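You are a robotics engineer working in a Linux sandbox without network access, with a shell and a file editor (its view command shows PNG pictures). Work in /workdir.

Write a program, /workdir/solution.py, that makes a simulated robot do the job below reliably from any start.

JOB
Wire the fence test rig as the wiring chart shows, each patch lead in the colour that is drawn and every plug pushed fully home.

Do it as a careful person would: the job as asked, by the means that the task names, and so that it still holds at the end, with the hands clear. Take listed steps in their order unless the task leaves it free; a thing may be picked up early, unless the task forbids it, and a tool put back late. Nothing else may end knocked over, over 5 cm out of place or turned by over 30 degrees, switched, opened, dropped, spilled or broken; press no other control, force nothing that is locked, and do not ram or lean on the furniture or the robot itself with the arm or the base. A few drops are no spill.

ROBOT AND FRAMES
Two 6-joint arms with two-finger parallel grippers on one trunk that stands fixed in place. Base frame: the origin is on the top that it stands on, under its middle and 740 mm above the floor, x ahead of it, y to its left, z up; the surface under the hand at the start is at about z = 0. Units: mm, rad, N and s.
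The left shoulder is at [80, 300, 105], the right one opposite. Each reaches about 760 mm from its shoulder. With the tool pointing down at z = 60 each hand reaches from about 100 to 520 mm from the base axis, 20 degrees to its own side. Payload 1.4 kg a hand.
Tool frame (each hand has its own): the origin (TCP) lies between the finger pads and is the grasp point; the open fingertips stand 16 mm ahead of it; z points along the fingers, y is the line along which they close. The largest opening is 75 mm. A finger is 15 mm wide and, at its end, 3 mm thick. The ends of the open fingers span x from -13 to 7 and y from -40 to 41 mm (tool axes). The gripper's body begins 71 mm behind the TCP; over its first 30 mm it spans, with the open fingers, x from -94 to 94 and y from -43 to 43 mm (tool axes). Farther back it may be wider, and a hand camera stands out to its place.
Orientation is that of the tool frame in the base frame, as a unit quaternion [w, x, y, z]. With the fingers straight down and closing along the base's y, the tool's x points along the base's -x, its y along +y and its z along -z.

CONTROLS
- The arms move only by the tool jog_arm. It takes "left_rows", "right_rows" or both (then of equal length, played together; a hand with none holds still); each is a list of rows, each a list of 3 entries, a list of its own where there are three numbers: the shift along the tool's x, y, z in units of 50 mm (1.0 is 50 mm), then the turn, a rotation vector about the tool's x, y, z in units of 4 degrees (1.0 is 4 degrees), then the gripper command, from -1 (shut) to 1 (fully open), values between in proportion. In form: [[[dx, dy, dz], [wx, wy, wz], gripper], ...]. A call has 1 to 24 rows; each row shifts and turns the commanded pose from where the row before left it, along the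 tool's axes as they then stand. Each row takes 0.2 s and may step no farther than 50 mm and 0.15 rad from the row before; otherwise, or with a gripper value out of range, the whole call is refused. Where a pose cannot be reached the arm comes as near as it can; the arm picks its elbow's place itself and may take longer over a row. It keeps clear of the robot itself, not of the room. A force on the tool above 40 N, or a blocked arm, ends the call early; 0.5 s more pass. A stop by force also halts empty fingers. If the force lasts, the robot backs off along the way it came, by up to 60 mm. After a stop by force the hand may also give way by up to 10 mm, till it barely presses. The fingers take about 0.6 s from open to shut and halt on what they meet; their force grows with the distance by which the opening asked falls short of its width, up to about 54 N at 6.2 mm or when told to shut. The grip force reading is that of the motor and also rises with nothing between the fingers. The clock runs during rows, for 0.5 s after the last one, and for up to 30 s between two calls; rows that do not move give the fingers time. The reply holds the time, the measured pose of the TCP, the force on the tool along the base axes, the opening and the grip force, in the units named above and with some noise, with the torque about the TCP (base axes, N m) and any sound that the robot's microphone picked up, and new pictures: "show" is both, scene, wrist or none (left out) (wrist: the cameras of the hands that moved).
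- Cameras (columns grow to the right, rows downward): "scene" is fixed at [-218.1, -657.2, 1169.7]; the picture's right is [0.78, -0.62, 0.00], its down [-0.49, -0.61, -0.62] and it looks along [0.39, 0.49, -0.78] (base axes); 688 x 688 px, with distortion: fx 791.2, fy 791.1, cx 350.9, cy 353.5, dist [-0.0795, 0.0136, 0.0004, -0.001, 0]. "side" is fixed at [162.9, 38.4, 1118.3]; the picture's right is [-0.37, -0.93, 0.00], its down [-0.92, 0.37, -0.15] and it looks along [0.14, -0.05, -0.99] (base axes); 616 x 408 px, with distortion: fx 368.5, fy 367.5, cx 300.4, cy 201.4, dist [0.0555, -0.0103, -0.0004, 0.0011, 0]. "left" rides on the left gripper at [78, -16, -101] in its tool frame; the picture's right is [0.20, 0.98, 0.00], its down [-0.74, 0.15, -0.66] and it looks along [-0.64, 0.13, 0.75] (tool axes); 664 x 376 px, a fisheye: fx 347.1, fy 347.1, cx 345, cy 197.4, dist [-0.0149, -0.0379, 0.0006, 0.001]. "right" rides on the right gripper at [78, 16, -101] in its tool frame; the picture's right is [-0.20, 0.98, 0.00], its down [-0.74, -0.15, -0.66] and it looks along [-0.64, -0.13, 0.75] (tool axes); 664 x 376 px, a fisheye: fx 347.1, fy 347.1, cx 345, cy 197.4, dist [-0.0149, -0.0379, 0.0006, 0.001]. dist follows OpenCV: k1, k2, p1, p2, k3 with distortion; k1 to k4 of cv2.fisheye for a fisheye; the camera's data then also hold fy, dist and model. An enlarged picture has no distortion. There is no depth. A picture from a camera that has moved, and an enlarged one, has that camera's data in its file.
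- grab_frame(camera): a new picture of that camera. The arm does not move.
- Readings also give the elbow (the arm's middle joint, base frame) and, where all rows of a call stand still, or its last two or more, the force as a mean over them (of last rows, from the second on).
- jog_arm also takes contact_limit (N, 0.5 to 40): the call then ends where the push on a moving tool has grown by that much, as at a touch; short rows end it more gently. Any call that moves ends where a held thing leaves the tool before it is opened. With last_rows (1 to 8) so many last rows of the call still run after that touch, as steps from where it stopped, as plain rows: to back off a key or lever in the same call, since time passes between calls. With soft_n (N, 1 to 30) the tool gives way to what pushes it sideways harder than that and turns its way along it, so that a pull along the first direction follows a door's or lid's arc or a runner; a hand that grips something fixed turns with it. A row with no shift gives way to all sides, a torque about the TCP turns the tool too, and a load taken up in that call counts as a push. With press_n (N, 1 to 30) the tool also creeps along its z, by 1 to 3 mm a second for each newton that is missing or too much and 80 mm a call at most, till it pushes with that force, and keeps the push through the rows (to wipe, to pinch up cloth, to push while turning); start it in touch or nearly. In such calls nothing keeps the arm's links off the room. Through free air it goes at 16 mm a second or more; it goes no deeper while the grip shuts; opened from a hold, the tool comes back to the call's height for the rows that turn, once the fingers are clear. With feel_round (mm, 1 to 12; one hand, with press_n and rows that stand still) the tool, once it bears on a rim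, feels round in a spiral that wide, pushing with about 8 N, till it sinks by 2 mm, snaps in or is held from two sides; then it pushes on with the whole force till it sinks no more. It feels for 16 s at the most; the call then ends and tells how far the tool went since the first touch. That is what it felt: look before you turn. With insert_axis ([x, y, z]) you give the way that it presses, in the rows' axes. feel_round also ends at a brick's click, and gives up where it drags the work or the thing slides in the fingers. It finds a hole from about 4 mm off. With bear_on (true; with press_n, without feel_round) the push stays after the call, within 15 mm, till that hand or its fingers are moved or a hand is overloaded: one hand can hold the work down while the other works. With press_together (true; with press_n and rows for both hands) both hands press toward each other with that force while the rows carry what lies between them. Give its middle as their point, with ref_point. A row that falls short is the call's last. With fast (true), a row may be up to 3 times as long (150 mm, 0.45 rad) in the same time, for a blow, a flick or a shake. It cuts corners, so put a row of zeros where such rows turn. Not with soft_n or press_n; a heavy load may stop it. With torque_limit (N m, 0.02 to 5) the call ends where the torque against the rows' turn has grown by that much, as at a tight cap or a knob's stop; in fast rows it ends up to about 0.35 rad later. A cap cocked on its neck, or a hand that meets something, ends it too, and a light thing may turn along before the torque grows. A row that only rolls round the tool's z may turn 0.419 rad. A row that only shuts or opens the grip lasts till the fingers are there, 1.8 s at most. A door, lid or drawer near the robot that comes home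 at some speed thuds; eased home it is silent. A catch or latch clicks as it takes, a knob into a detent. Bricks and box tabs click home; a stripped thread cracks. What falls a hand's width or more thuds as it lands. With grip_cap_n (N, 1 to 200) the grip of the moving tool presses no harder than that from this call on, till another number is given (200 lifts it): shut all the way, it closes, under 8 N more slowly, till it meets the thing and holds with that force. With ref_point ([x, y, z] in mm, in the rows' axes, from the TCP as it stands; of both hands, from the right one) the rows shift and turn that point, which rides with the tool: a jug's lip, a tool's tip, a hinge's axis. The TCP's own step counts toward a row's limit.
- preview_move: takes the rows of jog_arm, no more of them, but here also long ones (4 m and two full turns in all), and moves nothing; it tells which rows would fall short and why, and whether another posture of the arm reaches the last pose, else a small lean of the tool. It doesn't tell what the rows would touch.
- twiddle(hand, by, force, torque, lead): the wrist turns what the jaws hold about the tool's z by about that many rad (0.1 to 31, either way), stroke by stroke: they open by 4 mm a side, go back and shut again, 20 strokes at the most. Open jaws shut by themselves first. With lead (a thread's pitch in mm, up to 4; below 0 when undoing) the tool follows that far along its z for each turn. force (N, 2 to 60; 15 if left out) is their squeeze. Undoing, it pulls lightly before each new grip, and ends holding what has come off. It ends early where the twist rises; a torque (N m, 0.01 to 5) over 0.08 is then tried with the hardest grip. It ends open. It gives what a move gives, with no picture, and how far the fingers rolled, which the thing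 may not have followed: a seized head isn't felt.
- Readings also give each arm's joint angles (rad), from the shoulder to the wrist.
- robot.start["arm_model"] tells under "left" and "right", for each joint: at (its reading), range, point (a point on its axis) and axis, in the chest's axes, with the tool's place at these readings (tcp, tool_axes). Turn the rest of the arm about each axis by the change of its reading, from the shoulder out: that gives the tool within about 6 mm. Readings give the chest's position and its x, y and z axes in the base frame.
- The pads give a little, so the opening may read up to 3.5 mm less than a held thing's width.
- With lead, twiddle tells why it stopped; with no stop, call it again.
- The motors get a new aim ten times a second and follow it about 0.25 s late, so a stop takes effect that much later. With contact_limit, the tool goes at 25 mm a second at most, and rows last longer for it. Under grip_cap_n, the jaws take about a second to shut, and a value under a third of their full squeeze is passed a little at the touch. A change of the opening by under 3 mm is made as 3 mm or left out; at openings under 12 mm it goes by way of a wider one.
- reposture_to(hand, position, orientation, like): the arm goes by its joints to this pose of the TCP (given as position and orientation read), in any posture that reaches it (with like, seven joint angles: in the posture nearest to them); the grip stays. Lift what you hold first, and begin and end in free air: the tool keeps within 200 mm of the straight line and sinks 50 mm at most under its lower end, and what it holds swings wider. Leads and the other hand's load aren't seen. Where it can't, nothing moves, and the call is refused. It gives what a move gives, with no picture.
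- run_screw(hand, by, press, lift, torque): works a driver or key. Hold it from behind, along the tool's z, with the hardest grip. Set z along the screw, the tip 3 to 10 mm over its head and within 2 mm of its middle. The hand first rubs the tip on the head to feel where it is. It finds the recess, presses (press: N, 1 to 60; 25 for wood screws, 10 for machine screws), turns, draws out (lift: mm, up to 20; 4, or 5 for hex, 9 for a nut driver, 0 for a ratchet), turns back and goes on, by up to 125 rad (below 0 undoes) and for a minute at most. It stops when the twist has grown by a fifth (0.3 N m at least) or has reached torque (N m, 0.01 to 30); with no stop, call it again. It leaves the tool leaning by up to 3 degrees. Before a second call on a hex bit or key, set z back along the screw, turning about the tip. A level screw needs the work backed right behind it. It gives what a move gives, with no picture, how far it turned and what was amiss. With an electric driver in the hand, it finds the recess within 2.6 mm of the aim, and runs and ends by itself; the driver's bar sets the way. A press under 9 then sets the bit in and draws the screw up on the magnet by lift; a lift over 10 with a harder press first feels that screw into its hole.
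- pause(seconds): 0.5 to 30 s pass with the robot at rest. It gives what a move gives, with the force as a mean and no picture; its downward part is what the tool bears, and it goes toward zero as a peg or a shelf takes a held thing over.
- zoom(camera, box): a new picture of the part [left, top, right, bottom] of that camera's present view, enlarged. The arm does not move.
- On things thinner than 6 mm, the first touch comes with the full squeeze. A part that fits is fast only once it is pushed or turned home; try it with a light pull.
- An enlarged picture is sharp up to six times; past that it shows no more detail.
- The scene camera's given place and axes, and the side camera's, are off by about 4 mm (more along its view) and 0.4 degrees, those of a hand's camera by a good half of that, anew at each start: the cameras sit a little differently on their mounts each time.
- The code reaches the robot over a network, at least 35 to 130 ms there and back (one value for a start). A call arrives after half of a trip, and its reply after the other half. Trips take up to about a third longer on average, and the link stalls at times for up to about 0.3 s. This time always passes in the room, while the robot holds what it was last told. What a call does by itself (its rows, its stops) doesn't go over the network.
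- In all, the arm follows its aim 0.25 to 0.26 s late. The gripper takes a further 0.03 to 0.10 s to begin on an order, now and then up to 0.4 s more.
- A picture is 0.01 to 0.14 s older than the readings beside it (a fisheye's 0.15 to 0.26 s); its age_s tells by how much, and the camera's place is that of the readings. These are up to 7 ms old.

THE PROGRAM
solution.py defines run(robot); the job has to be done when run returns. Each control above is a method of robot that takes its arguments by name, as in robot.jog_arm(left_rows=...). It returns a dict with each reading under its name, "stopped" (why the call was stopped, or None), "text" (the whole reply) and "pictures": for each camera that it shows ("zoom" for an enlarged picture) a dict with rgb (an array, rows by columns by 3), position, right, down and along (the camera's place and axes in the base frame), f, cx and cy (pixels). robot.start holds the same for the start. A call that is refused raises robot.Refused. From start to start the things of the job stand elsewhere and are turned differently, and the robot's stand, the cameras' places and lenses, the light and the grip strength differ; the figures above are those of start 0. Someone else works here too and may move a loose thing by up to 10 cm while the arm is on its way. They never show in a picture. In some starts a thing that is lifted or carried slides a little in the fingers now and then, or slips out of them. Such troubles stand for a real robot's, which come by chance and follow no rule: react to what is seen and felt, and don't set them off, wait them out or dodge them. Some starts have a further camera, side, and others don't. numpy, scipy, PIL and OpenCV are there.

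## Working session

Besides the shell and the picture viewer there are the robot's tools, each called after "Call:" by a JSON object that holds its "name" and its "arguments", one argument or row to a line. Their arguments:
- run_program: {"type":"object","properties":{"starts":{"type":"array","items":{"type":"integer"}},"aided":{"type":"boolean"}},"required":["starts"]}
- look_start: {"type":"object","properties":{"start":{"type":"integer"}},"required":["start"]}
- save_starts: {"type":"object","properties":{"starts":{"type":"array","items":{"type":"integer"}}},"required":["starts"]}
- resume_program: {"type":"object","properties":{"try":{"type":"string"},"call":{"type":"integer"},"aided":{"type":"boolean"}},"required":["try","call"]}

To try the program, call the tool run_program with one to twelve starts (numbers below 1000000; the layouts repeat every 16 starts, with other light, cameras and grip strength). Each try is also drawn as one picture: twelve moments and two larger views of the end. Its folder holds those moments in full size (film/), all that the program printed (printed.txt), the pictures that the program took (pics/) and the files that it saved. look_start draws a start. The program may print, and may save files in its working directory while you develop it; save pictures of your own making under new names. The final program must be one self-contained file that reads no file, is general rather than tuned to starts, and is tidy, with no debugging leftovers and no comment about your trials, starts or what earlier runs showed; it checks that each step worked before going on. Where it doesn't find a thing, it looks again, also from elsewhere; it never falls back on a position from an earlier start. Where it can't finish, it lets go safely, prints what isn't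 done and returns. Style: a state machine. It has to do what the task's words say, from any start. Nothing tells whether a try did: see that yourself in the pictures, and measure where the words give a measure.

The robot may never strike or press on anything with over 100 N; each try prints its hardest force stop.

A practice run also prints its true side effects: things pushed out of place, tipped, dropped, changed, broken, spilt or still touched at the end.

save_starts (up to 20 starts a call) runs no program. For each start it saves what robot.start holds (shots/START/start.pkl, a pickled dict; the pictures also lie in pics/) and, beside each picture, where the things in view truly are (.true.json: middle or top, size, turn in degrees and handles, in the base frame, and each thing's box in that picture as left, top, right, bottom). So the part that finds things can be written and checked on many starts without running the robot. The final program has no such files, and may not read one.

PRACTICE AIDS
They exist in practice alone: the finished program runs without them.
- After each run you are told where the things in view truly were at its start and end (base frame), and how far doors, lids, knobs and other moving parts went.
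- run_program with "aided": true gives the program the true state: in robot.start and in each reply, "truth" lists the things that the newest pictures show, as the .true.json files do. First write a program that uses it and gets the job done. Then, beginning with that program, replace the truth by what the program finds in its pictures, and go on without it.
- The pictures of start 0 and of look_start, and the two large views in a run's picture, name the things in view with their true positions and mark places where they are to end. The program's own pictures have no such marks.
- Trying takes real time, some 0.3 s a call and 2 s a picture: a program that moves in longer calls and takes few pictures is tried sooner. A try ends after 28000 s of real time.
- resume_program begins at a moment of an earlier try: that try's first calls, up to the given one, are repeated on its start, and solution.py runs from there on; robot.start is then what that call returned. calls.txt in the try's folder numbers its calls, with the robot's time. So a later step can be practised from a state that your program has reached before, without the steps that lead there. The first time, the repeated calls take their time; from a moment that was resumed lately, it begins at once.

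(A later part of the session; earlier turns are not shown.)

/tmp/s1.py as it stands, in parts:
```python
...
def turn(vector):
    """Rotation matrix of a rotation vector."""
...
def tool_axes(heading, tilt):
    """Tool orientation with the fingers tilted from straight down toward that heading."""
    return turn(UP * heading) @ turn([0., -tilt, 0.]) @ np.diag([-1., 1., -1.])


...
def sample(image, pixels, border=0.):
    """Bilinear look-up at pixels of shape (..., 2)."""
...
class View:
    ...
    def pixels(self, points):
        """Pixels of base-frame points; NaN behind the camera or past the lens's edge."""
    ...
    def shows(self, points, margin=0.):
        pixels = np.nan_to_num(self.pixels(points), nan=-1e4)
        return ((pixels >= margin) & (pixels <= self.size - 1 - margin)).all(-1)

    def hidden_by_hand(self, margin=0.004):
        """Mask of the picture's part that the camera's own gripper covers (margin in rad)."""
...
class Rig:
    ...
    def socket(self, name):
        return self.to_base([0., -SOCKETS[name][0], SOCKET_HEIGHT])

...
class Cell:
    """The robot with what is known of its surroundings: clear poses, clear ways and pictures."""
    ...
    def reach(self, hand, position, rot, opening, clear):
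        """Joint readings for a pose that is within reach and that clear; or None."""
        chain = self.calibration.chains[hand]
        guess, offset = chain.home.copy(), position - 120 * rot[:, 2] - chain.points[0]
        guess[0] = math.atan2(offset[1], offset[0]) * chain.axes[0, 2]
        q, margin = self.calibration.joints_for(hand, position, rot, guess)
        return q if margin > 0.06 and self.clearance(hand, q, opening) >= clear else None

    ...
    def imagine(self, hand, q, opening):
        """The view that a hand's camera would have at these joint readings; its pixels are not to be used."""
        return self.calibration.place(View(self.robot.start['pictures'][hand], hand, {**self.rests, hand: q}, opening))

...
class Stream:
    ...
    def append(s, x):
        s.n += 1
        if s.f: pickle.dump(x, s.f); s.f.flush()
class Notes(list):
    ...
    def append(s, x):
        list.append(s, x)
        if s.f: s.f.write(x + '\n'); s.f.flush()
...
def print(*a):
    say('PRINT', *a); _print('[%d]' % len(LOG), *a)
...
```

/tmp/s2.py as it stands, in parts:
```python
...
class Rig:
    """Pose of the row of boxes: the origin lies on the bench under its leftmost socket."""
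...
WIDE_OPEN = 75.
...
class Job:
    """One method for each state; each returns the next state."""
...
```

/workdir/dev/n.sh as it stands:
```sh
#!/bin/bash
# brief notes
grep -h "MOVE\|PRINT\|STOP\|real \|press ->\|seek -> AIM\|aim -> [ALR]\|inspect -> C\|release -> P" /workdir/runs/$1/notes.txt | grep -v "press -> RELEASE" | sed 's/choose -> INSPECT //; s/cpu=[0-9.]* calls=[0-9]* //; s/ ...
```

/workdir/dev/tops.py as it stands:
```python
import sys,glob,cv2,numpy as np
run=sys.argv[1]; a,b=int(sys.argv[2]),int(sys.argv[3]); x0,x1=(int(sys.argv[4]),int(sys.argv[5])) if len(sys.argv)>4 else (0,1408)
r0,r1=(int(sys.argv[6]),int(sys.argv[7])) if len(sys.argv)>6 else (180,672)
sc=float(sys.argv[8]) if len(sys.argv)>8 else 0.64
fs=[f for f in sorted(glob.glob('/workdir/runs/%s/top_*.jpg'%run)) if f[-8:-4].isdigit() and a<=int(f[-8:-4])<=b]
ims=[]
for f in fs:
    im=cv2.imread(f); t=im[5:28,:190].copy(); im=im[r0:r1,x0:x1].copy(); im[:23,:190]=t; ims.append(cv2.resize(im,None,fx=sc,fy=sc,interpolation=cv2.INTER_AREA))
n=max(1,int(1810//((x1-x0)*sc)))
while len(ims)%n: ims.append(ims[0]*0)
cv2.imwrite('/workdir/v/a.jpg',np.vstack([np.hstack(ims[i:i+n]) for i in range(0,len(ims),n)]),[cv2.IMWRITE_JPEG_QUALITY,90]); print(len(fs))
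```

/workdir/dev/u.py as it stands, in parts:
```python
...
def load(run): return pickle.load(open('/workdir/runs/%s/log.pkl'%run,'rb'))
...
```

Call:
{"name": "run_program", "arguments": {
  "starts": [48,49,51,52,53,55,57,47]
}}

```text
start 48: the program ran to its end; ended at 1733 s after 741 calls; force stops 0; side effects: none; picture: runs/026_start48/film.png
truly, at the start (base frame, mm): red patch lead middle [206.0, 272.0, 3.0]; red plug middle [314.0, 252.0, 7.0], turned -114.0 degrees; red plug middle [294.0, 207.0, 7.0], turned -114.0 degrees; black patch lead middle [282.0, 417.0, 3.0]; black plug middle [393.0, 415.0, 7.0], turned -104.0 degrees; black plug middle [380.0, 366.0, 7.0], turned -104.0 degrees; red patch lead middle [230.0, -12.0, 5.0]; red plug middle [322.0, 47.0, 7.0], turned -68.0 degrees; red plug middle [339.0, 4.0, 7.0], turned -73.0 degrees; black patch lead middle [270.0, 125.0, 3.0]; black plug middle [370.0, 172.0, 7.0], turned -78.0 degrees; black plug middle [381.0, 124.0, 7.0], turned -78.0 degrees; red patch lead middle [252.0, -293.0, 6.0]; red plug middle [349.0, -243.0, 7.0], turned -74.0 degrees; red plug middle [362.0, -284.0, 8.0], turned -77.0 degrees; black patch lead middle [247.0, -49.0, 3.0]
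truly, at the end (base frame, mm): red patch lead middle [323.0, 201.0, 17.0]; red plug middle [414.0, 312.0, 35.0], turned -89.0 degrees; red plug middle [414.0, 90.0, 35.0], turned -90.0 degrees; black patch lead middle [323.0, 167.0, 19.0]; black plug middle [414.0, 278.0, 35.0], turned -90.0 degrees; black plug middle [414.0, 56.0, 35.0], turned -90.0 degrees; red patch lead middle [316.0, 112.0, 18.0]; red plug middle [414.0, 202.0, 35.0], turned -90.0 degrees; red plug middle [414.0, 22.0, 35.0], turned -90.0 degrees; black patch lead middle [315.0, 78.0, 19.0]; black plug middle [414.0, 168.0, 35.0], turned -90.0 degrees; black plug middle [414.0, -12.0, 35.0], turned -90.0 degrees; red patch lead middle [311.0, -121.0, 20.0]; red plug middle [414.0, -46.0, 35.0], turned -90.0 degrees; red plug middle [414.0, -193.0, 35.0], turned -90.0 degrees; black patch lead middle [308.0, -121.0, 17.0]
[741] The rig is wired as the chart shows.

start 49: the program ran to its end; ended at 25 s after 14 calls; force stops 0; side effects: none; picture: runs/026_start49/film.png
truly, at the start (base frame, mm): red patch lead middle [321.0, 219.0, 3.0]; red plug middle [425.0, 256.0, 7.0], turned -84.0 degrees; red plug middle [430.0, 207.0, 7.0], turned -79.0 degrees; black patch lead middle [228.0, 287.0, 3.0]; black plug middle [307.0, 365.0, 7.0], turned -59.0 degrees; black plug middle [333.0, 322.0, 7.0], turned -59.0 degrees; red patch lead middle [283.0, 15.0, 3.0]; red plug middle [385.0, 57.0, 7.0], turned -81.0 degrees; red plug middle [393.0, 8.0, 7.0], turned -81.0 degrees; black patch lead middle [275.0, 145.0, 3.0]; black plug middle [382.0, 170.0, 7.0], turned -89.0 degrees; black plug middle [383.0, 120.0, 7.0], turned -91.0 degrees; red patch lead middle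 [311.0, -309.0, 3.0]; red plug middle [407.0, -255.0, 7.0], turned -74.0 degrees; red plug middle [421.0, -303.0, 7.0], turned -74.0 degrees; black patch lead middle [287.0, -84.0, 3.0]
truly, at the end (base frame, mm): red patch lead middle [321.0, 219.0, 3.0]; red plug middle [425.0, 256.0, 7.0], turned -84.0 degrees; red plug middle [430.0, 207.0, 7.0], turned -79.0 degrees; black patch lead middle [228.0, 287.0, 3.0]; black plug middle [307.0, 365.0, 7.0], turned -59.0 degrees; black plug middle [333.0, 322.0, 7.0], turned -59.0 degrees; red patch lead middle [283.0, 15.0, 3.0]; red plug middle [385.0, 57.0, 7.0], turned -81.0 degrees; red plug middle [393.0, 8.0, 7.0], turned -81.0 degrees; black patch lead middle [275.0, 145.0, 3.0]; black plug middle [382.0, 170.0, 7.0], turned -89.0 degrees; black plug middle [383.0, 120.0, 7.0], turned -91.0 degrees; red patch lead middle [311.0, -309.0, 3.0]; red plug middle [407.0, -255.0, 7.0], turned -74.0 degrees; red plug middle [421.0, -303.0, 7.0], turned -74.0 degrees; black patch lead middle [287.0, -84.0, 3.0]
[13] The rig was not found.
[14] Not wired: SOLAR + to PV + (red); SOLAR - to PV - (black); BATTERY + to BAT + (red); BATTERY - to BAT - (black); OUT + to ENERGISER + (red); OUT - to ENERGISER - (black); ENERGISER EARTH to METER EARTH (green); ENERGISER FENCE to METER FENCE (yellow)

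start 51: the program ran to its end; ended at 1610 s after 715 calls; force stops 0; side effects: none; picture: runs/026_start51/film.png
truly, at the start (base frame, mm): red patch lead middle [259.0, 262.0, 3.0]; red plug middle [361.0, 303.0, 7.0], turned -81.0 degrees; red plug middle [369.0, 254.0, 7.0], turned -84.0 degrees; black patch lead middle [384.0, 388.0, 3.0]; black plug middle [456.0, 471.0, 7.0], turned -54.0 degrees; black plug middle [485.0, 430.0, 7.0], turned -54.0 degrees; red patch lead middle [321.0, 67.0, 4.0]; red plug middle [429.0, 86.0, 7.0], turned -90.0 degrees; red plug middle [429.0, 36.0, 7.0], turned -90.0 degrees; black patch lead middle [267.0, 187.0, 3.0]; black plug middle [376.0, 204.0, 7.0], turned -97.0 degrees; black plug middle [371.0, 154.0, 7.0], turned -94.0 degrees; red patch lead middle [179.0, -144.0, 3.0]; red plug middle [289.0, -132.0, 7.0], turned -97.0 degrees; red plug middle [283.0, -182.0, 7.0], turned -97.0 degrees; black patch lead middle [227.0, 63.0, 3.0]
truly, at the end (base frame, mm): red patch lead middle [366.0, 162.0, 18.0]; red plug middle [464.0, 252.0, 35.0], turned -90.0 degrees; red plug middle [464.0, 72.0, 35.0], turned -90.0 degrees; black patch lead middle [372.0, 217.0, 19.0]; black plug middle [464.0, 328.0, 35.0], turned -90.0 degrees; black plug middle [464.0, 106.0, 35.0], turned -90.0 degrees; red patch lead middle [372.0, 251.0, 19.0]; red plug middle [464.0, 362.0, 35.0], turned -90.0 degrees; red plug middle [464.0, 140.0, 35.0], turned -90.0 degrees; black patch lead middle [366.0, 127.0, 18.0]; black plug middle [464.0, 218.0, 35.0], turned -90.0 degrees; black plug middle [464.0, 38.0, 35.0], turned -90.0 degrees; red patch lead middle [362.0, -67.0, 20.0]; red plug middle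 [464.0, 4.0, 35.0], turned -90.0 degrees; red plug middle [464.0, -143.0, 35.0], turned -90.0 degrees; black patch lead middle [359.0, -71.0, 17.0]
[715] The rig is wired as the chart shows.

start 52: the program ran to its end; ended at 1385 s after 623 calls; force stops 0; side effects: none; picture: runs/026_start52/film.png
truly, at the start (base frame, mm): red patch lead middle [287.0, 109.0, 3.0]; red plug middle [392.0, 142.0, 7.0], turned -86.0 degrees; red plug middle [396.0, 92.0, 7.0], turned -86.0 degrees; black patch lead middle [233.0, 267.0, 3.0]; black plug middle [341.0, 248.0, 7.0], turned -113.0 degrees; black plug middle [322.0, 202.0, 7.0], turned -113.0 degrees; red patch lead middle [298.0, -81.0, 3.0]; red plug middle [397.0, -33.0, 7.0], turned -77.0 degrees; red plug middle [408.0, -81.0, 7.0], turned -77.0 degrees; black patch lead middle [304.0, 34.0, 3.0]; black plug middle [412.0, 58.0, 7.0], turned -91.0 degrees; black plug middle [411.0, 8.0, 7.0], turned -91.0 degrees; red patch lead middle [297.0, -343.0, 3.0]; red plug middle [407.0, -356.0, 7.0], turned -110.0 degrees; red plug middle [390.0, -403.0, 7.0], turned -110.0 degrees; black patch lead middle [302.0, -212.0, 3.0]
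truly, at the end (base frame, mm): red patch lead middle [366.0, 11.0, 18.0]; red plug middle [464.0, 102.0, 35.0], turned -90.0 degrees; red plug middle [464.0, -78.0, 35.0], turned -90.0 degrees; black patch lead middle [372.0, 67.0, 19.0]; black plug middle [464.0, 178.0, 35.0], turned -90.0 degrees; black plug middle [464.0, -44.0, 35.0], turned -90.0 degrees; red patch lead middle [372.0, 101.0, 20.0]; red plug middle [464.0, 212.0, 35.0], turned -90.0 degrees; red plug middle [464.0, -10.0, 35.0], turned -90.0 degrees; black patch lead middle [366.0, -23.0, 18.0]; black plug middle [464.0, 68.0, 35.0], turned -90.0 degrees; black plug middle [464.0, -112.0, 35.0], turned -90.0 degrees; red patch lead middle [361.0, -218.0, 21.0]; red plug middle [464.0, -146.0, 35.0], turned -90.0 degrees; red plug middle [464.0, -293.0, 35.0], turned -90.0 degrees; black patch lead middle [358.0, -218.0, 18.0]
[623] The rig is wired as the chart shows.

start 53: the program ran to its end; ended at 1569 s after 689 calls; force stops 0; side effects: none; picture: runs/026_start53/film.png
truly, at the start (base frame, mm): red patch lead middle [218.0, 160.0, 3.0]; red plug middle [326.0, 185.0, 7.0], turned -90.0 degrees; red plug middle [326.0, 135.0, 7.0], turned -90.0 degrees; black patch lead middle [291.0, 292.0, 3.0]; black plug middle [393.0, 333.0, 7.0], turned -82.0 degrees; black plug middle [401.0, 283.0, 7.0], turned -82.0 degrees; red patch lead middle [279.0, -28.0, 3.0]; red plug middle [388.0, -9.0, 7.0], turned -93.0 degrees; red plug middle [385.0, -59.0, 7.0], turned -93.0 degrees; black patch lead middle [320.0, 83.0, 3.0]; black plug middle [430.0, 88.0, 7.0], turned -101.0 degrees; black plug middle [421.0, 39.0, 7.0], turned -101.0 degrees; red patch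 lead middle [310.0, -337.0, 3.0]; red plug middle [404.0, -296.0, 7.0], turned -67.0 degrees; red plug middle [424.0, -342.0, 7.0], turned -67.0 degrees; black patch lead middle [287.0, -155.0, 3.0]
truly, at the end (base frame, mm): red patch lead middle [372.0, 150.0, 21.0]; red plug middle [464.0, 262.0, 35.0], turned -90.0 degrees; red plug middle [464.0, 40.0, 35.0], turned -90.0 degrees; black patch lead middle [372.0, 117.0, 20.0]; black plug middle [464.0, 228.0, 35.0], turned -90.0 degrees; black plug middle [464.0, 6.0, 35.0], turned -90.0 degrees; red patch lead middle [361.0, -170.0, 21.0]; red plug middle [464.0, -96.0, 35.0], turned -90.0 degrees; red plug middle [464.0, -243.0, 35.0], turned -90.0 degrees; black patch lead middle [366.0, 28.0, 18.0]; black plug middle [464.0, 118.0, 35.0], turned -90.0 degrees; black plug middle [464.0, -62.0, 35.0], turned -90.0 degrees; red patch lead middle [367.0, 70.0, 18.0]; red plug middle [464.0, 152.0, 35.0], turned -90.0 degrees; red plug middle [464.0, -28.0, 35.0], turned -90.0 degrees; black patch lead middle [358.0, -171.0, 18.0]
[689] The rig is wired as the chart shows.

start 55: the program ran to its end; ended at 2001 s after 832 calls; force stops 2, the hardest at 40 N; side effects: none; picture: runs/026_start55/film.png
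truly, at the start (base frame, mm): red patch lead middle [190.0, 301.0, 4.0]; red plug middle [286.0, 351.0, 7.0], turned -76.0 degrees; red plug middle [302.0, 306.0, 8.0], turned -78.0 degrees; black patch lead middle [294.0, 377.0, 3.0]; black plug middle [383.0, 356.0, 7.0], turned -90.0 degrees; black plug middle [383.0, 306.0, 7.0], turned -90.0 degrees; red patch lead middle [254.0, 128.0, 3.0]; red plug middle [364.0, 141.0, 7.0], turned -96.0 degrees; red plug middle [358.0, 92.0, 7.0], turned -96.0 degrees; black patch lead middle [184.0, 270.0, 4.0]; black plug middle [310.0, 249.0, 7.0], turned -108.0 degrees; black plug middle [245.0, 193.0, 8.0], turned -117.0 degrees; red patch lead middle [211.0, -146.0, 4.0]; red plug middle [319.0, -162.0, 8.0], turned -109.0 degrees; red plug middle [302.0, -210.0, 7.0], turned -114.0 degrees; black patch lead middle [265.0, 39.0, 3.0]
truly, at the end (base frame, mm): red patch lead middle [326.0, 304.0, 23.0]; red plug middle [413.0, 190.0, 34.0], turned 90.0 degrees; red plug middle [414.0, 412.0, 35.0], turned 90.0 degrees; black patch lead middle [357.0, 269.0, 36.0]; black plug middle [412.0, 378.0, 35.0], turned -90.0 degrees; black plug middle [413.0, 157.0, 35.0], turned -91.0 degrees; red patch lead middle [312.0, -22.0, 18.0]; red plug middle [414.0, 54.0, 35.0], turned -90.0 degrees; red plug middle [414.0, -93.0, 35.0], turned -90.0 degrees; black patch lead middle [315.0, 175.0, 26.0]; black plug middle [414.0, 88.0, 35.0], turned 90.0 degrees; black plug middle [414.0, 268.0, 35.0], turned 90.0 degrees; red patch lead middle [315.0, 212.0, 22.0]; red plug middle [414.0, 302.0, 35.0], turned -90.0 degrees; red plug middle [414.0, 122.0, 35.0], turned -90.0 degrees; black patch lead middle [308.0, -17.0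, 19.0]
[547] Got no clean hold of a red plug
[611] relay: the left arm was stopped
[611] Lost hold of a red plug
[832] The rig is wired as the chart shows.

start 57: the program ran to its end; ended at 1645 s after 710 calls; force stops 0; side effects: none; picture: runs/026_start57/film.png
truly, at the start (base frame, mm): red patch lead middle [252.0, 243.0, 3.0]; red plug middle [360.0, 265.0, 7.0], turned -92.0 degrees; red plug middle [359.0, 215.0, 7.0], turned -92.0 degrees; black patch lead middle [296.0, 340.0, 3.0]; black plug middle [405.0, 355.0, 7.0], turned -96.0 degrees; black plug middle [400.0, 305.0, 7.0], turned -96.0 degrees; red patch lead middle [280.0, 44.0, 3.0]; red plug middle [389.0, 62.0, 7.0], turned -94.0 degrees; red plug middle [386.0, 12.0, 7.0], turned -94.0 degrees; black patch lead middle [232.0, 126.0, 3.0]; black plug middle [341.0, 147.0, 7.0], turned -93.0 degrees; black plug middle [338.0, 97.0, 7.0], turned -93.0 degrees; red patch lead middle [303.0, -334.0, 3.0]; red plug middle [390.0, -266.0, 7.0], turned -65.0 degrees; red plug middle [411.0, -311.0, 7.0], turned -65.0 degrees; black patch lead middle [306.0, -65.0, 5.0]
truly, at the end (base frame, mm): red patch lead middle [372.0, 200.0, 21.0]; red plug middle [464.0, 312.0, 35.0], turned -90.0 degrees; red plug middle [464.0, 90.0, 35.0], turned -90.0 degrees; black patch lead middle [372.0, 167.0, 20.0]; black plug middle [464.0, 278.0, 35.0], turned -90.0 degrees; black plug middle [464.0, 56.0, 35.0], turned -90.0 degrees; red patch lead middle [366.0, 111.0, 17.0]; red plug middle [464.0, 202.0, 35.0], turned -90.0 degrees; red plug middle [464.0, 22.0, 35.0], turned -90.0 degrees; black patch lead middle [359.0, -112.0, 23.0]; black plug middle [464.0,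 -80.0, 35.0], turned -90.0 degrees; black plug middle [464.0, -159.0, 35.0], turned -90.0 degrees; red patch lead middle [362.0, -120.0, 18.0]; red plug middle [464.0, -46.0, 35.0], turned -90.0 degrees; red plug middle [464.0, -193.0, 35.0], turned -90.0 degrees; black patch lead middle [365.0, 79.0, 19.0]
[710] The rig is wired as the chart shows.

start 47: the program ran to its end; ended at 1648 s after 730 calls; force stops 0; side effects: none; picture: runs/026_start47/film.png
truly, at the start (base frame, mm): red patch lead middle [250.0, 180.0, 3.0]; red plug middle [359.0, 195.0, 7.0], turned -96.0 degrees; red plug middle [354.0, 145.0, 7.0], turned -96.0 degrees; black patch lead middle [276.0, 338.0, 3.0]; black plug middle [386.0, 326.0, 7.0], turned -109.0 degrees; black plug middle [370.0, 279.0, 7.0], turned -109.0 degrees; red patch lead middle [305.0, -11.0, 3.0]; red plug middle [416.0, -7.0, 7.0], turned -101.0 degrees; red plug middle [406.0, -56.0, 7.0], turned -101.0 degrees; black patch lead middle [286.0, 69.0, 3.0]; black plug middle [395.0, 86.0, 7.0], turned -95.0 degrees; black plug middle [391.0, 36.0, 7.0], turned -95.0 degrees; red patch lead middle [248.0, -310.0, 3.0]; red plug middle [356.0, -287.0, 7.0], turned -91.0 degrees; red plug middle [355.0, -337.0, 7.0], turned -91.0 degrees; black patch lead middle [313.0, -175.0, 4.0]
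truly, at the end (base frame, mm): red patch lead middle [372.0, 150.0, 22.0]; red plug middle [464.0, 262.0, 35.0], turned -90.0 degrees; red plug middle [464.0, 40.0, 35.0], turned -90.0 degrees; black patch lead middle [372.0, 117.0, 21.0]; black plug middle [464.0, 228.0, 35.0], turned -90.0 degrees; black plug middle [464.0, 6.0, 35.0], turned -90.0 degrees; red patch lead middle [366.0, 62.0, 18.0]; red plug middle [464.0, 152.0, 35.0], turned -90.0 degrees; red plug middle [464.0, -28.0, 35.0], turned -90.0 degrees; black patch lead middle [365.0, 28.0, 19.0]; black plug middle [464.0, 118.0, 35.0], turned -90.0 degrees; black plug middle [464.0, -62.0, 35.0], turned -90.0 degrees; red patch lead middle [373.0, -188.0, 16.0]; red plug middle [464.0, -96.0, 35.0], turned -90.0 degrees; red plug middle [464.0, -243.0, 35.0], turned -90.0 degrees; black patch lead middle [359.0, -174.0, 15.0]
[730] The rig is wired as the chart shows.
```

```bash
cd /workdir; cp -r src src_v26; ls runs/026_start49/pics | head -20; python - <<'E'
import glob,cv2,numpy as np
fs=sorted(glob.glob('/workdir/runs/026_start49/pics/*left.png'))[-6:]
ims=[cv2.imread(f)[::-1,::-1] for f in fs]
cv2.imwrite('/workdir/v/a.jpg',np.vstack([np.hstack(ims[k:k+2]) for k in (0,2,4)]),[1,95])
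E
for s in 48 51 52 53 57 47; do echo == $s; bash dev/n.sh 026_start$s | grep -v "MOVE\|real\|is wired" ; bash dev/n.sh 026_start$s | grep -c MOVE; done; bash dev/n.sh 026_start55
```

```text
000_left.json
000_left.png
000_right.json
000_right.png
000_scene.json
000_scene.png
000_side.json
000_side.png
004_left.json
004_left.png
006_left.json
006_left.png
009_left.json
009_left.png
011_left.json
011_left.png
014_left.json
014_left.png
016_left.json
016_left.png
== 48
[471] aim -> AIM t=1130 tip [-12.6  -1.    4.1]
27
== 51
28
== 52
[309] seek -> AIM t=715 tip [-11.7  -0.7  -5.8]
22
== 53
26
== 57
[553] seek -> AIM t=1297 tip [-13.    1.2  -3.9]
[620] inspect -> CHOOSE t=1452 
[680] seek -> AIM t=1591 tip [-12.   -0.   -3.8]
27
== 47
[682] aim -> LAY_DOWN t=1552 tip [-47.8  96.3 -27.3]
27
[64] t=140 MOVE 1: left red end 1 u=620 hd=-24 -> None RELAY u=-75 d=130 hd=-0 tilt 0.7 False
[68] inspect -> CHOOSE t=155 
[68] t=155 MOVE 2: left red end 0 u=571 hd=-19 -> None RELAY u=-125 d=130 hd=-0 tilt 0.7 False
[93] t=229 MOVE 3: left yellow end 0 u=464 hd=17 -> None RELAY u=575 d=110 hd=-0 tilt 0.7 False
[116] t=298 MOVE 4: left black end 0 u=371 hd=-14 -> OUT - 
[140] t=357 MOVE 5: right black end 1 u=438 hd=-8 -> ENERGISER - 
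[164] t=422 MOVE 6: right yellow end 0 u=574 hd=-8 -> ENERGISER FENCE 
[187] t=476 MOVE 7: right yellow end 1 u=642 hd=-20 -> METER FENCE 
[210] t=526 MOVE 8: right green end 0 u=676 hd=9 -> ENERGISER EARTH 
[233] t=574 MOVE 9: right green end 1 u=726 hd=-42 -> METER EARTH 
[256] t=632 MOVE 10: right red end 1 u=323 hd=-7 -> ENERGISER + 
[281] t=686 MOVE 11: left red end 0 u=283 hd=58 -> OUT + 
[305] t=746 MOVE 12: left black end 0 u=163 hd=-17 -> None RELAY u=209 d=110 hd=-0 tilt 0.3 False
[325] t=796 MOVE 13: right black end 1 u=263 hd=7 -> None RELAY u=336 d=170 hd=51 tilt 0.7 False
[348] t=865 MOVE 14: left red end 1 u=59 hd=74 -> None RELAY u=-115 d=-130 hd=-0 tilt 0.3 False
[382] t=954 MOVE 15: left black end 0 u=57 hd=-1 -> SOLAR - 
[406] t=1006 MOVE 16: left black end 1 u=102 hd=-4 -> PV - 
[429] t=1053 MOVE 17: left red end 0 u=-127 hd=-1 -> None RELAY u=111 d=86 hd=-0 tilt 0.7 False
[451] t=1105 MOVE 18: left red end 1 u=189 hd=-29 -> PV + 
[474] t=1159 MOVE 19: left red end 1 u=-76 hd=5 -> None RELAY u=150 d=86 hd=-0 tilt 0.7 False
[510] t=1248 MOVE 20: left red end 1 u=149 hd=-8 -> None RELAY u=-95 d=130 hd=-0 tilt 0.7 False
[532] t=1311 MOVE 21: left red end 0 u=124 hd=-31 -> SOLAR + 
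[545] STOP stopped in row 1 (left hand): the force on the tool passed its limit at 40 N (the readings are from after the stop) []
[547] PRINT Got no clean hold of a red plug
[551] t=1349 MOVE 22: left red end 0 u=120 hd=-37 -> SOLAR + 
[579] t=1410 MOVE 23: left red end 1 u=-91 hd=14 -> None RELAY u=150 d=86 hd=-0 tilt 0.7 False
[600] t=1462 MOVE 24: left red end 0 u=68 hd=14 -> None RELAY u=100 d=86 hd=-0 tilt 0.7 False
[611] STOP stopped in row 16 (left hand): the force on the tool passed its limit at 40 N (the readings are from after the stop) []
[611] PRINT relay: the left arm was stopped
[611] PRINT Lost hold of a red plug
[635] t=1542 MOVE 25: left red end 1 u=146 hd=14 -> None RELAY u=150 d=86 hd=-0 tilt 0.7 False
[653] t=1588 MOVE 26: right black end 0 u=309 hd=59 -> None RELAY u=755 d=110 hd=-0 tilt 0.3 False
[675] t=1651 MOVE 27: left red end 1 u=149 hd=-22 -> None RELAY u=273 d=148 hd=23 tilt 0.7 False
[696] t=1710 MOVE 28: left red end 1 u=271 hd=18 -> BAT + 
[719] t=1756 MOVE 29: left red end 0 u=183 hd=47 -> BATTERY + 
[742] t=1807 MOVE 30: right black end 1 u=764 hd=37 -> None RELAY u=307 d=144 hd=-23 tilt 0.7 False
[770] t=1878 MOVE 31: left black end 0 u=252 hd=15 -> BATTERY - 
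[795] t=1931 MOVE 32: left black end 1 u=313 hd=-53 -> BAT - 
[832] PRINT The rig is wired as the chart shows.
[832] real 3535 s, cpu 322 s, 374 MB
```

View /workdir/v/a.jpg

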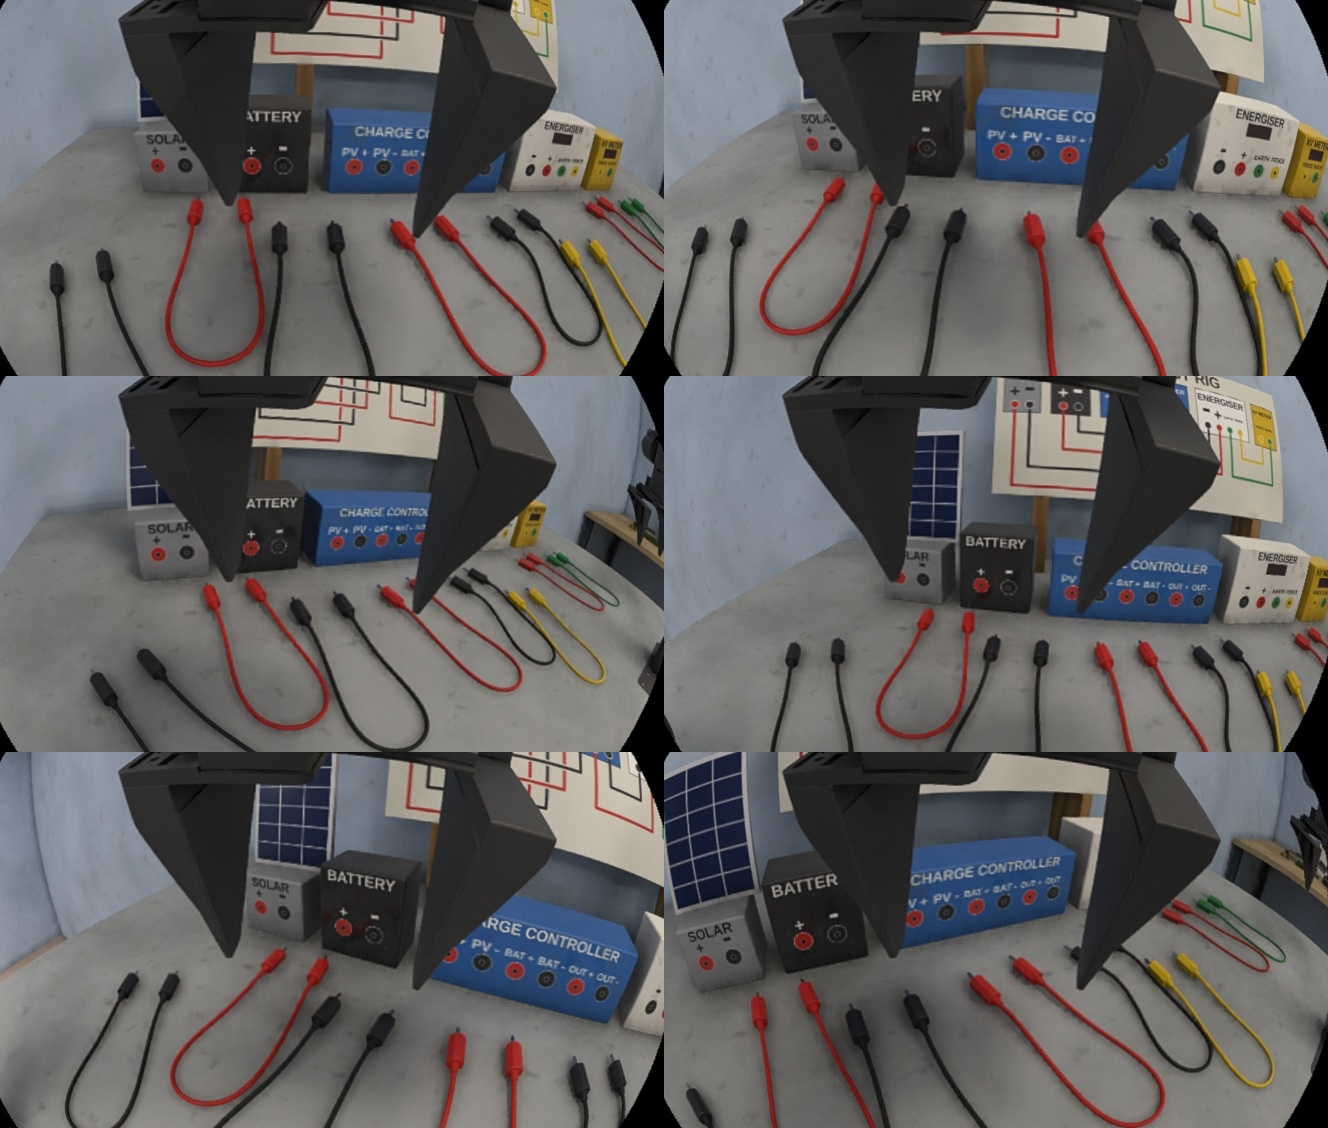

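```bash
cd /workdir; cat > /tmp/m.py <<'E'
exec(open('/workdir/dev/t.py').read())
st=pickle.load(open('/workdir/shots/1/start.pkl','rb'))
class R: start=st; Refused=Exception
cell=Cell(R); cal=cell.calibration
def rate(p):
    x,y,z,h,t=p; ok=[];d=[]
    for hand,arm in cell.arms.items():
        q=cell.reach(hand,np.array([x,y*arm.side,z]),tool_axes(h*arm.side,t),WIDE_OPEN,20.)
        if q is None: return None
        v=cell.imagine(hand,q,75.); hid=v.hidden_by_hand(0.03).astype(np.float32); rnd=np.random.default_rng(0); A=v.axes.copy()
        for X in (400,428,478,510):
            for Y in range(140,440,25):
                v.axes=turn(rnd.normal(size=3)*0.04)@A
                rig=Rig(X,Y,0); P=np.array([rig.socket(n) for n in ('PV +','BAT +','OUT +')])
                ok.append(sample(hid,v.pixels(P),1.).max()==0 and v.shows(P,25).all()); d.append(np.linalg.norm(P-v.origin,axis=1).max())
    return np.mean(ok),np.mean(d)
for p in Job.SEARCH_POSES: print(p,rate(p))
out=[]
for p in itertools.product((240,270,300),(40,100,160,220),(140,170,200),(-0.6,-0.3,0.),(0.6,0.75,0.9)):
    r=rate(p)
    if r: out.append((r[0]-r[1]/1500,r,p))
for o in sorted(out)[::-1][:25]: print(o[2],np.round(o[1],2))
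E
export OMP_NUM_THREADS=1; python /tmp/m.py
```

```text
(240, 130, 140, -0.3, 0.5) (np.float64(0.23958333333333334), np.float64(431.60625354416334))
(260, 60, 120, -0.1, 0.45) (np.float64(0.16666666666666666), np.float64(376.74123022272124))
(220, 220, 170, -0.6, 0.5) (np.float64(0.3125), np.float64(519.9812600323431))
(200, 120, 170, 0.0, 0.6) (np.float64(0.7395833333333334), np.float64(456.18633549005295))
(280, 100, 150, 0.3, 0.4) (np.float64(0.4270833333333333), np.float64(364.99847612507074))
(280, 100, 150, -0.7, 0.4) (np.float64(0.5), np.float64(401.465573498556))
(270, 40, 140, -0.3, 0.9) [  1.   367.57]
(270, 40, 140, -0.6, 0.9) [  1.   368.19]
(300, 40, 140, -0.6, 0.9) [  0.98 344.22]
(270, 40, 170, -0.3, 0.75) [  1.   383.46]
(270, 40, 170, -0.6, 0.75) [  1.   384.13]
(270, 100, 140, -0.3, 0.9) [  1.   387.51]
(300, 40, 140, 0.0, 0.75) [  0.97 342.01]
(300, 100, 140, -0.6, 0.9) [  0.99 373.85]
(240, 40, 140, -0.6, 0.9) [  1.   392.97]
(240, 40, 140, -0.3, 0.9) [  1.   393.22]
(240, 40, 170, -0.6, 0.9) [  1.   402.29]
(270, 100, 170, -0.3, 0.75) [  1.   402.59]
(240, 40, 170, 0.0, 0.75) [  1.   403.14]
(240, 40, 140, 0.0, 0.9) [  0.99 388.19]
(270, 100, 140, -0.6, 0.9) [  0.99 396.15]
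(240, 100, 140, -0.3, 0.9) [  1.   412.05]
(240, 100, 170, 0.0, 0.75) [  1.   413.99]
(270, 160, 140, -0.3, 0.9) [  1.   418.79]
(240, 100, 140, -0.6, 0.9) [  1.   419.39]
(240, 40, 200, -0.6, 0.75) [  1.   420.32]
(240, 40, 200, -0.3, 0.75) [  1.   420.45]
(240, 40, 170, -0.6, 0.75) [  0.99 407.8 ]
(240, 40, 170, -0.3, 0.75) [  0.99 407.97]
(300, 40, 140, -0.3, 0.75) [  0.95 347.68]
(300, 160, 140, -0.6, 0.9) [  0.99 412.04]
```

```bash
cd /workdir; python dev/tops.py 026_start55 300 800 100 1000 150 660 0.5
```

```text
23
```

View /workdir/v/a.jpg

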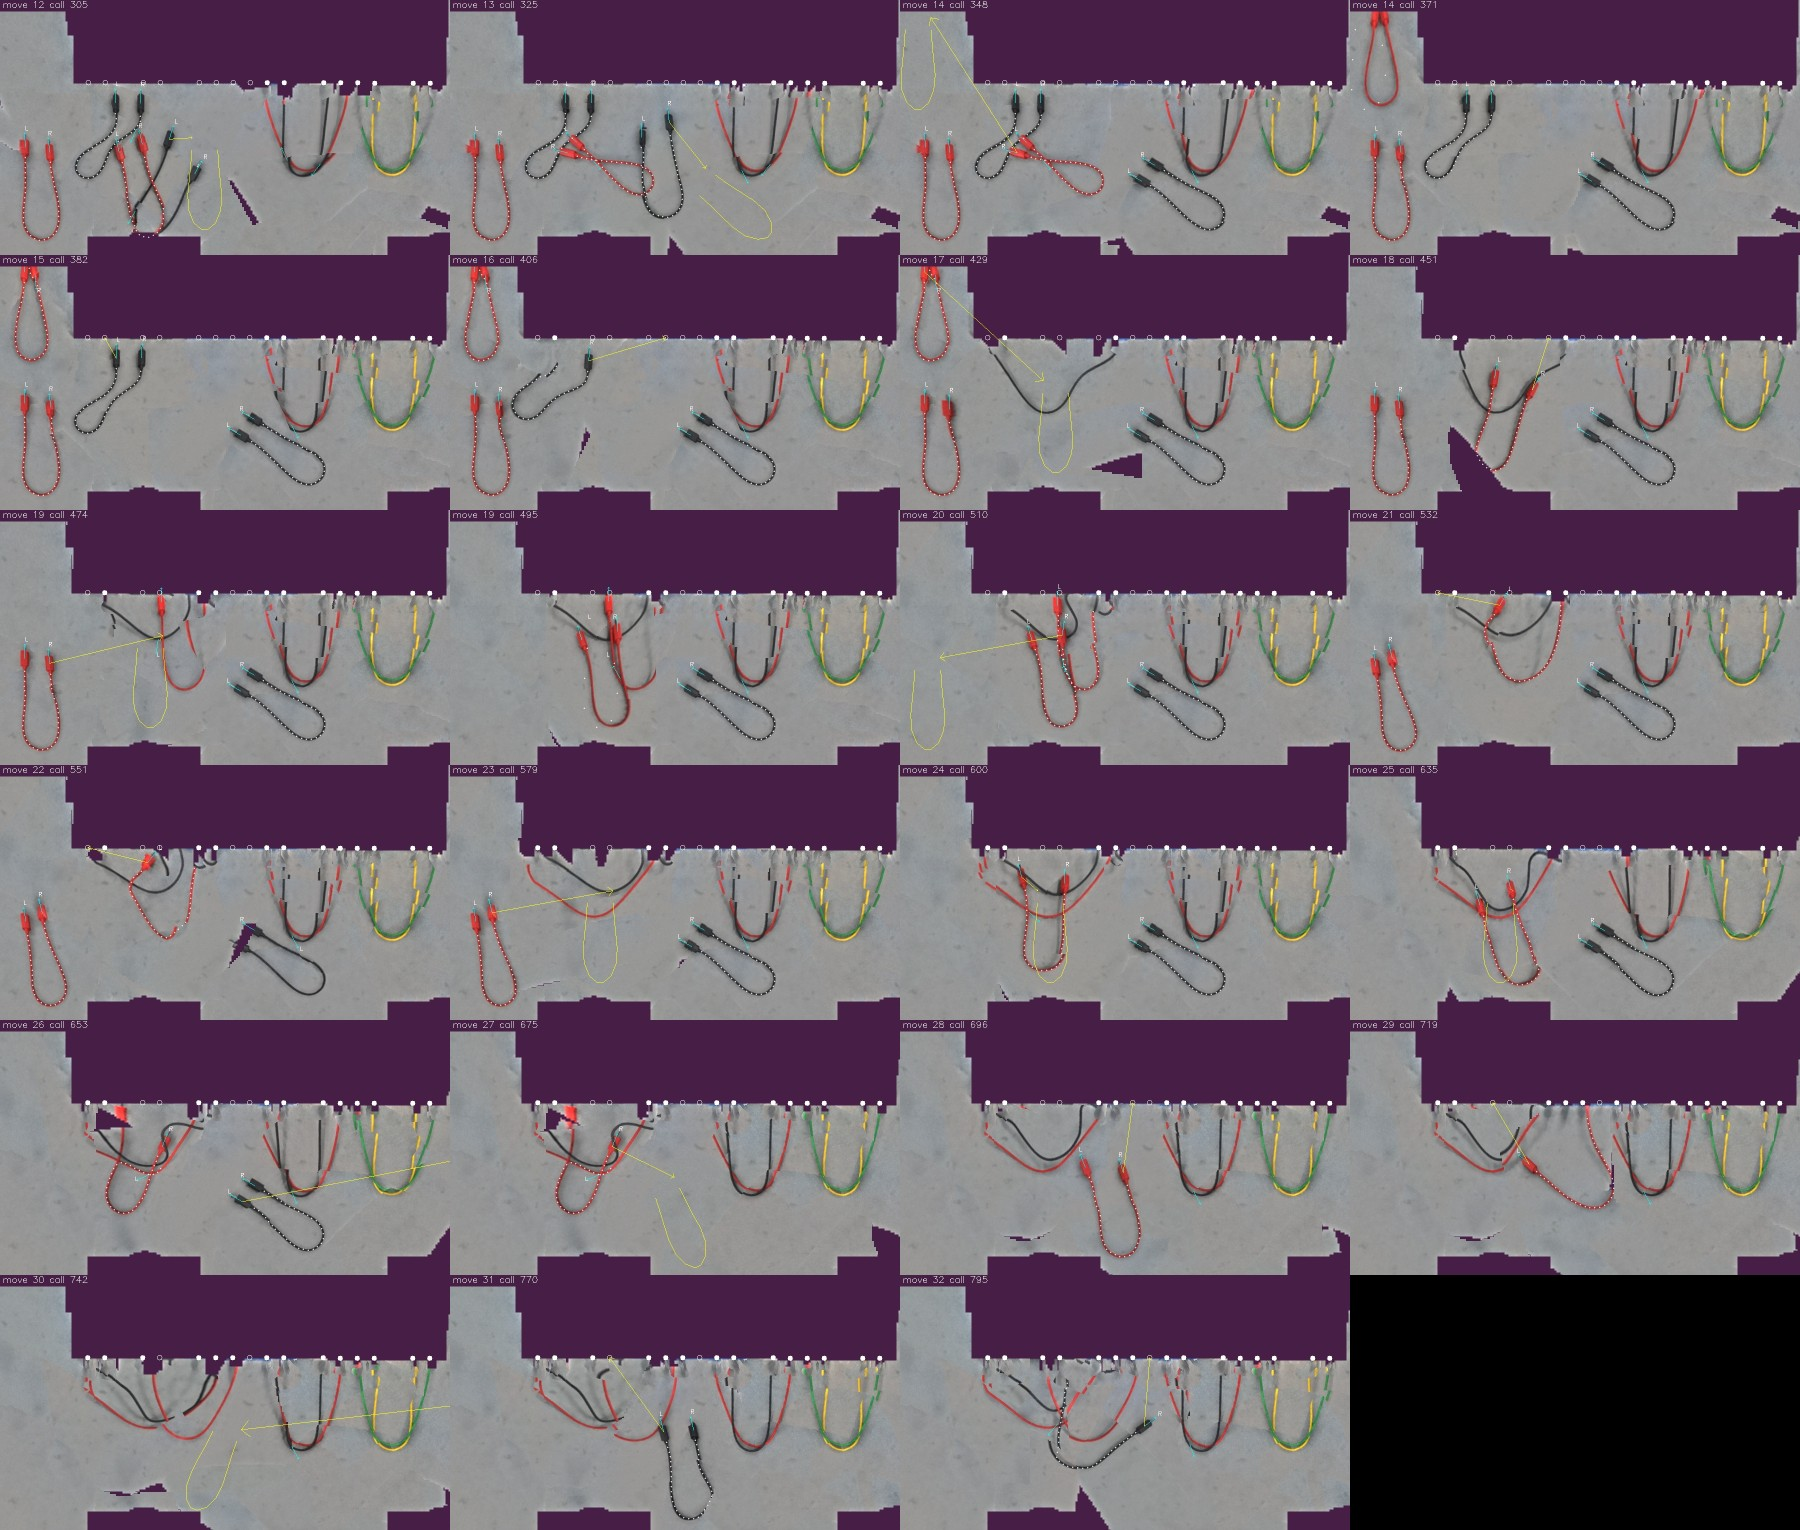

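```bash
cd /workdir; grep "^\[8[12].\]" runs/026_start55/notes.txt | grep fit | cut -c1-110 | head -20; grep -n "heard" runs/026_start55/notes.txt | grep -v snap; grep "^\[60[4-9]\]\|^\[61[0-3]\]" runs/026_start55/notes.txt | cut -c1-140; python - <<'E'
import glob,cv2,numpy as np
fs=sorted(glob.glob('/workdir/runs/026_start55/pics/*zoom*.png'),key=lambda f:int(f.split('/')[-1].split('_')[0]))[-8:]
cv2.imwrite('/workdir/v/a.jpg',np.hstack([cv2.resize(cv2.imread(fs[k])[::-1,::-1],(600,600)) for k in (0,1,2)]),[1,92])
E
```

```text
[813]   fit 0.88 black [402.7  88.5  34.8] moved [-0.6 -0.4  0. ] [ 0.1 -0.1 -0.3] in hand [13.8 -1.5 -9.2]
[816]   fit 0.84 red [404.  412.5  35.5] moved [ 2.4 -0.4  0.5] [-13.2  -2.5  -1.3] in hand [ 72.4  16.1 -52.4
[816]   fit 0.83 black [402.3 378.4  35.6] moved [ 0.8 -0.5  0.6] [-6.4 -1.1 -0.1] in hand [ 70.6 -18.1 -52.8]
[818]   fit 0.81 red [402.8 303.1  35.6] moved [1.4 0.2 0.6] [ 1.8 -2.9 -0.5] in hand [ 72.6  17.7 -50. ]
[818]   fit 0.82 black [402.9 269.1  35.6] moved [1.6 0.2 0.6] [-7.5 -0.8 -0. ] in hand [ 72.7 -16.3 -50. ]
[820]   fit 0.82 red [400.5 190.8  35.3] moved [-0.8 -0.1  0.3] [ 9.7 -3.6 -0.8] in hand [ 68.9  17.9 -54.4]
[820]   fit 0.85 black [401.5 157.4  35.4] moved [0.2 0.4 0.4] [-0.1 -0.2 -1.5] in hand [ 69.8 -15.6 -54.2]
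[822]   fit 0.80 red [400.6 122.6  35.8] moved [-0.6 -0.3  0.8] [-2.  -0.5 -0.5] in hand [ 69.8  17.9 -54.6]
[822]   fit 0.79 black [401.1  88.4  35.2] moved [-0.  -0.5  0.2] [23.  -1.1  0.3] in hand [ 70.6 -16.2 -55.2]
[824]   fit 0.83 red [400.6  54.7  35.3] moved [-0.6 -0.2  0.3] [-6.6 -2.3 -0.9] in hand [ 70.4  18.8 -56.4]
[824]   fit 0.87 black [400.4  20.7  35.4] moved [-0.7 -0.2  0.4] [-2.3 -0.6  0.2] in hand [ 70.3 -15.2 -56.7]
[827]   fit 0.86 black [401.  -56.4  35.4] moved [-0.1  1.7  0.4] [10.  -1.2 -0.4] in hand [ 72.7  17.3 -50.9]
[827]   fit 0.84 red [400.9 -90.3  35.1] moved [-0.   1.8  0.1] [-3.9 -3.   0.2] in hand [ 72.7 -16.7 -51.2]
[829]   fit 0.82 green [ 402.3 -126.2   35.2] moved [ 1.4 -0.1  0.2] [-1.4 -2.7 -0.5] in hand [ 73.7  17.6 -48
[829]   fit 0.86 yellow [ 402.1 -160.1   35.4] moved [ 1.2 -0.   0.4] [-3.5 -1.2 -0.2] in hand [ 73.3 -16.3 -4
390:[520] heard thud
470:[611] heard thud, thud
[604]   fit 0.91 red [352.8 343.8   9.4] moved [-3.4 -0.8  2.5] [-4.9  0.6 -2.5] in hand [  7.8  -2.6 -33.2]
[604] inspect -> GRASP t=1473 cpu=0.7 calls=4 
[605]   slide err [0.9 0.6 1.6] [ 0.4 -0.3  0.2] tipz 22.6
[606]   slide err [6.2 1.9 6. ] [ 0.8 -1.8  0.1] tipz 8.3
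[607]   slide err [10.1  3.6  8.9] [ 0.8 -2.8  0.4] tipz 2.2
[608]   slide err [2.7 0.2 2.9] [ 0.1 -1.   0.1] tipz 5.1
[609]   grip 0.0 13.5 54.8
[610]   slide err [4.6 3.3 4. ] [ 0.8 -1.7  0.5] tipz 8.3
[610] grasp -> RELAY t=1482 cpu=0.1 calls=6 
[611] STOP stopped in row 16 (left hand): the force on the tool passed its limit at 40 N (the readings are from after the stop); the command
[611] heard thud, thud
[611] PRINT relay: the left arm was stopped
[611] PRINT Lost hold of a red plug
[612]   grip 40.0 40.0 0.0
[613]   slide err [ 1.6  0.3 -3.3] [0.1 0.4 0.1] tipz 150.9
[613] recover -> SURVEY t=1489 cpu=0.3 calls=2 
```

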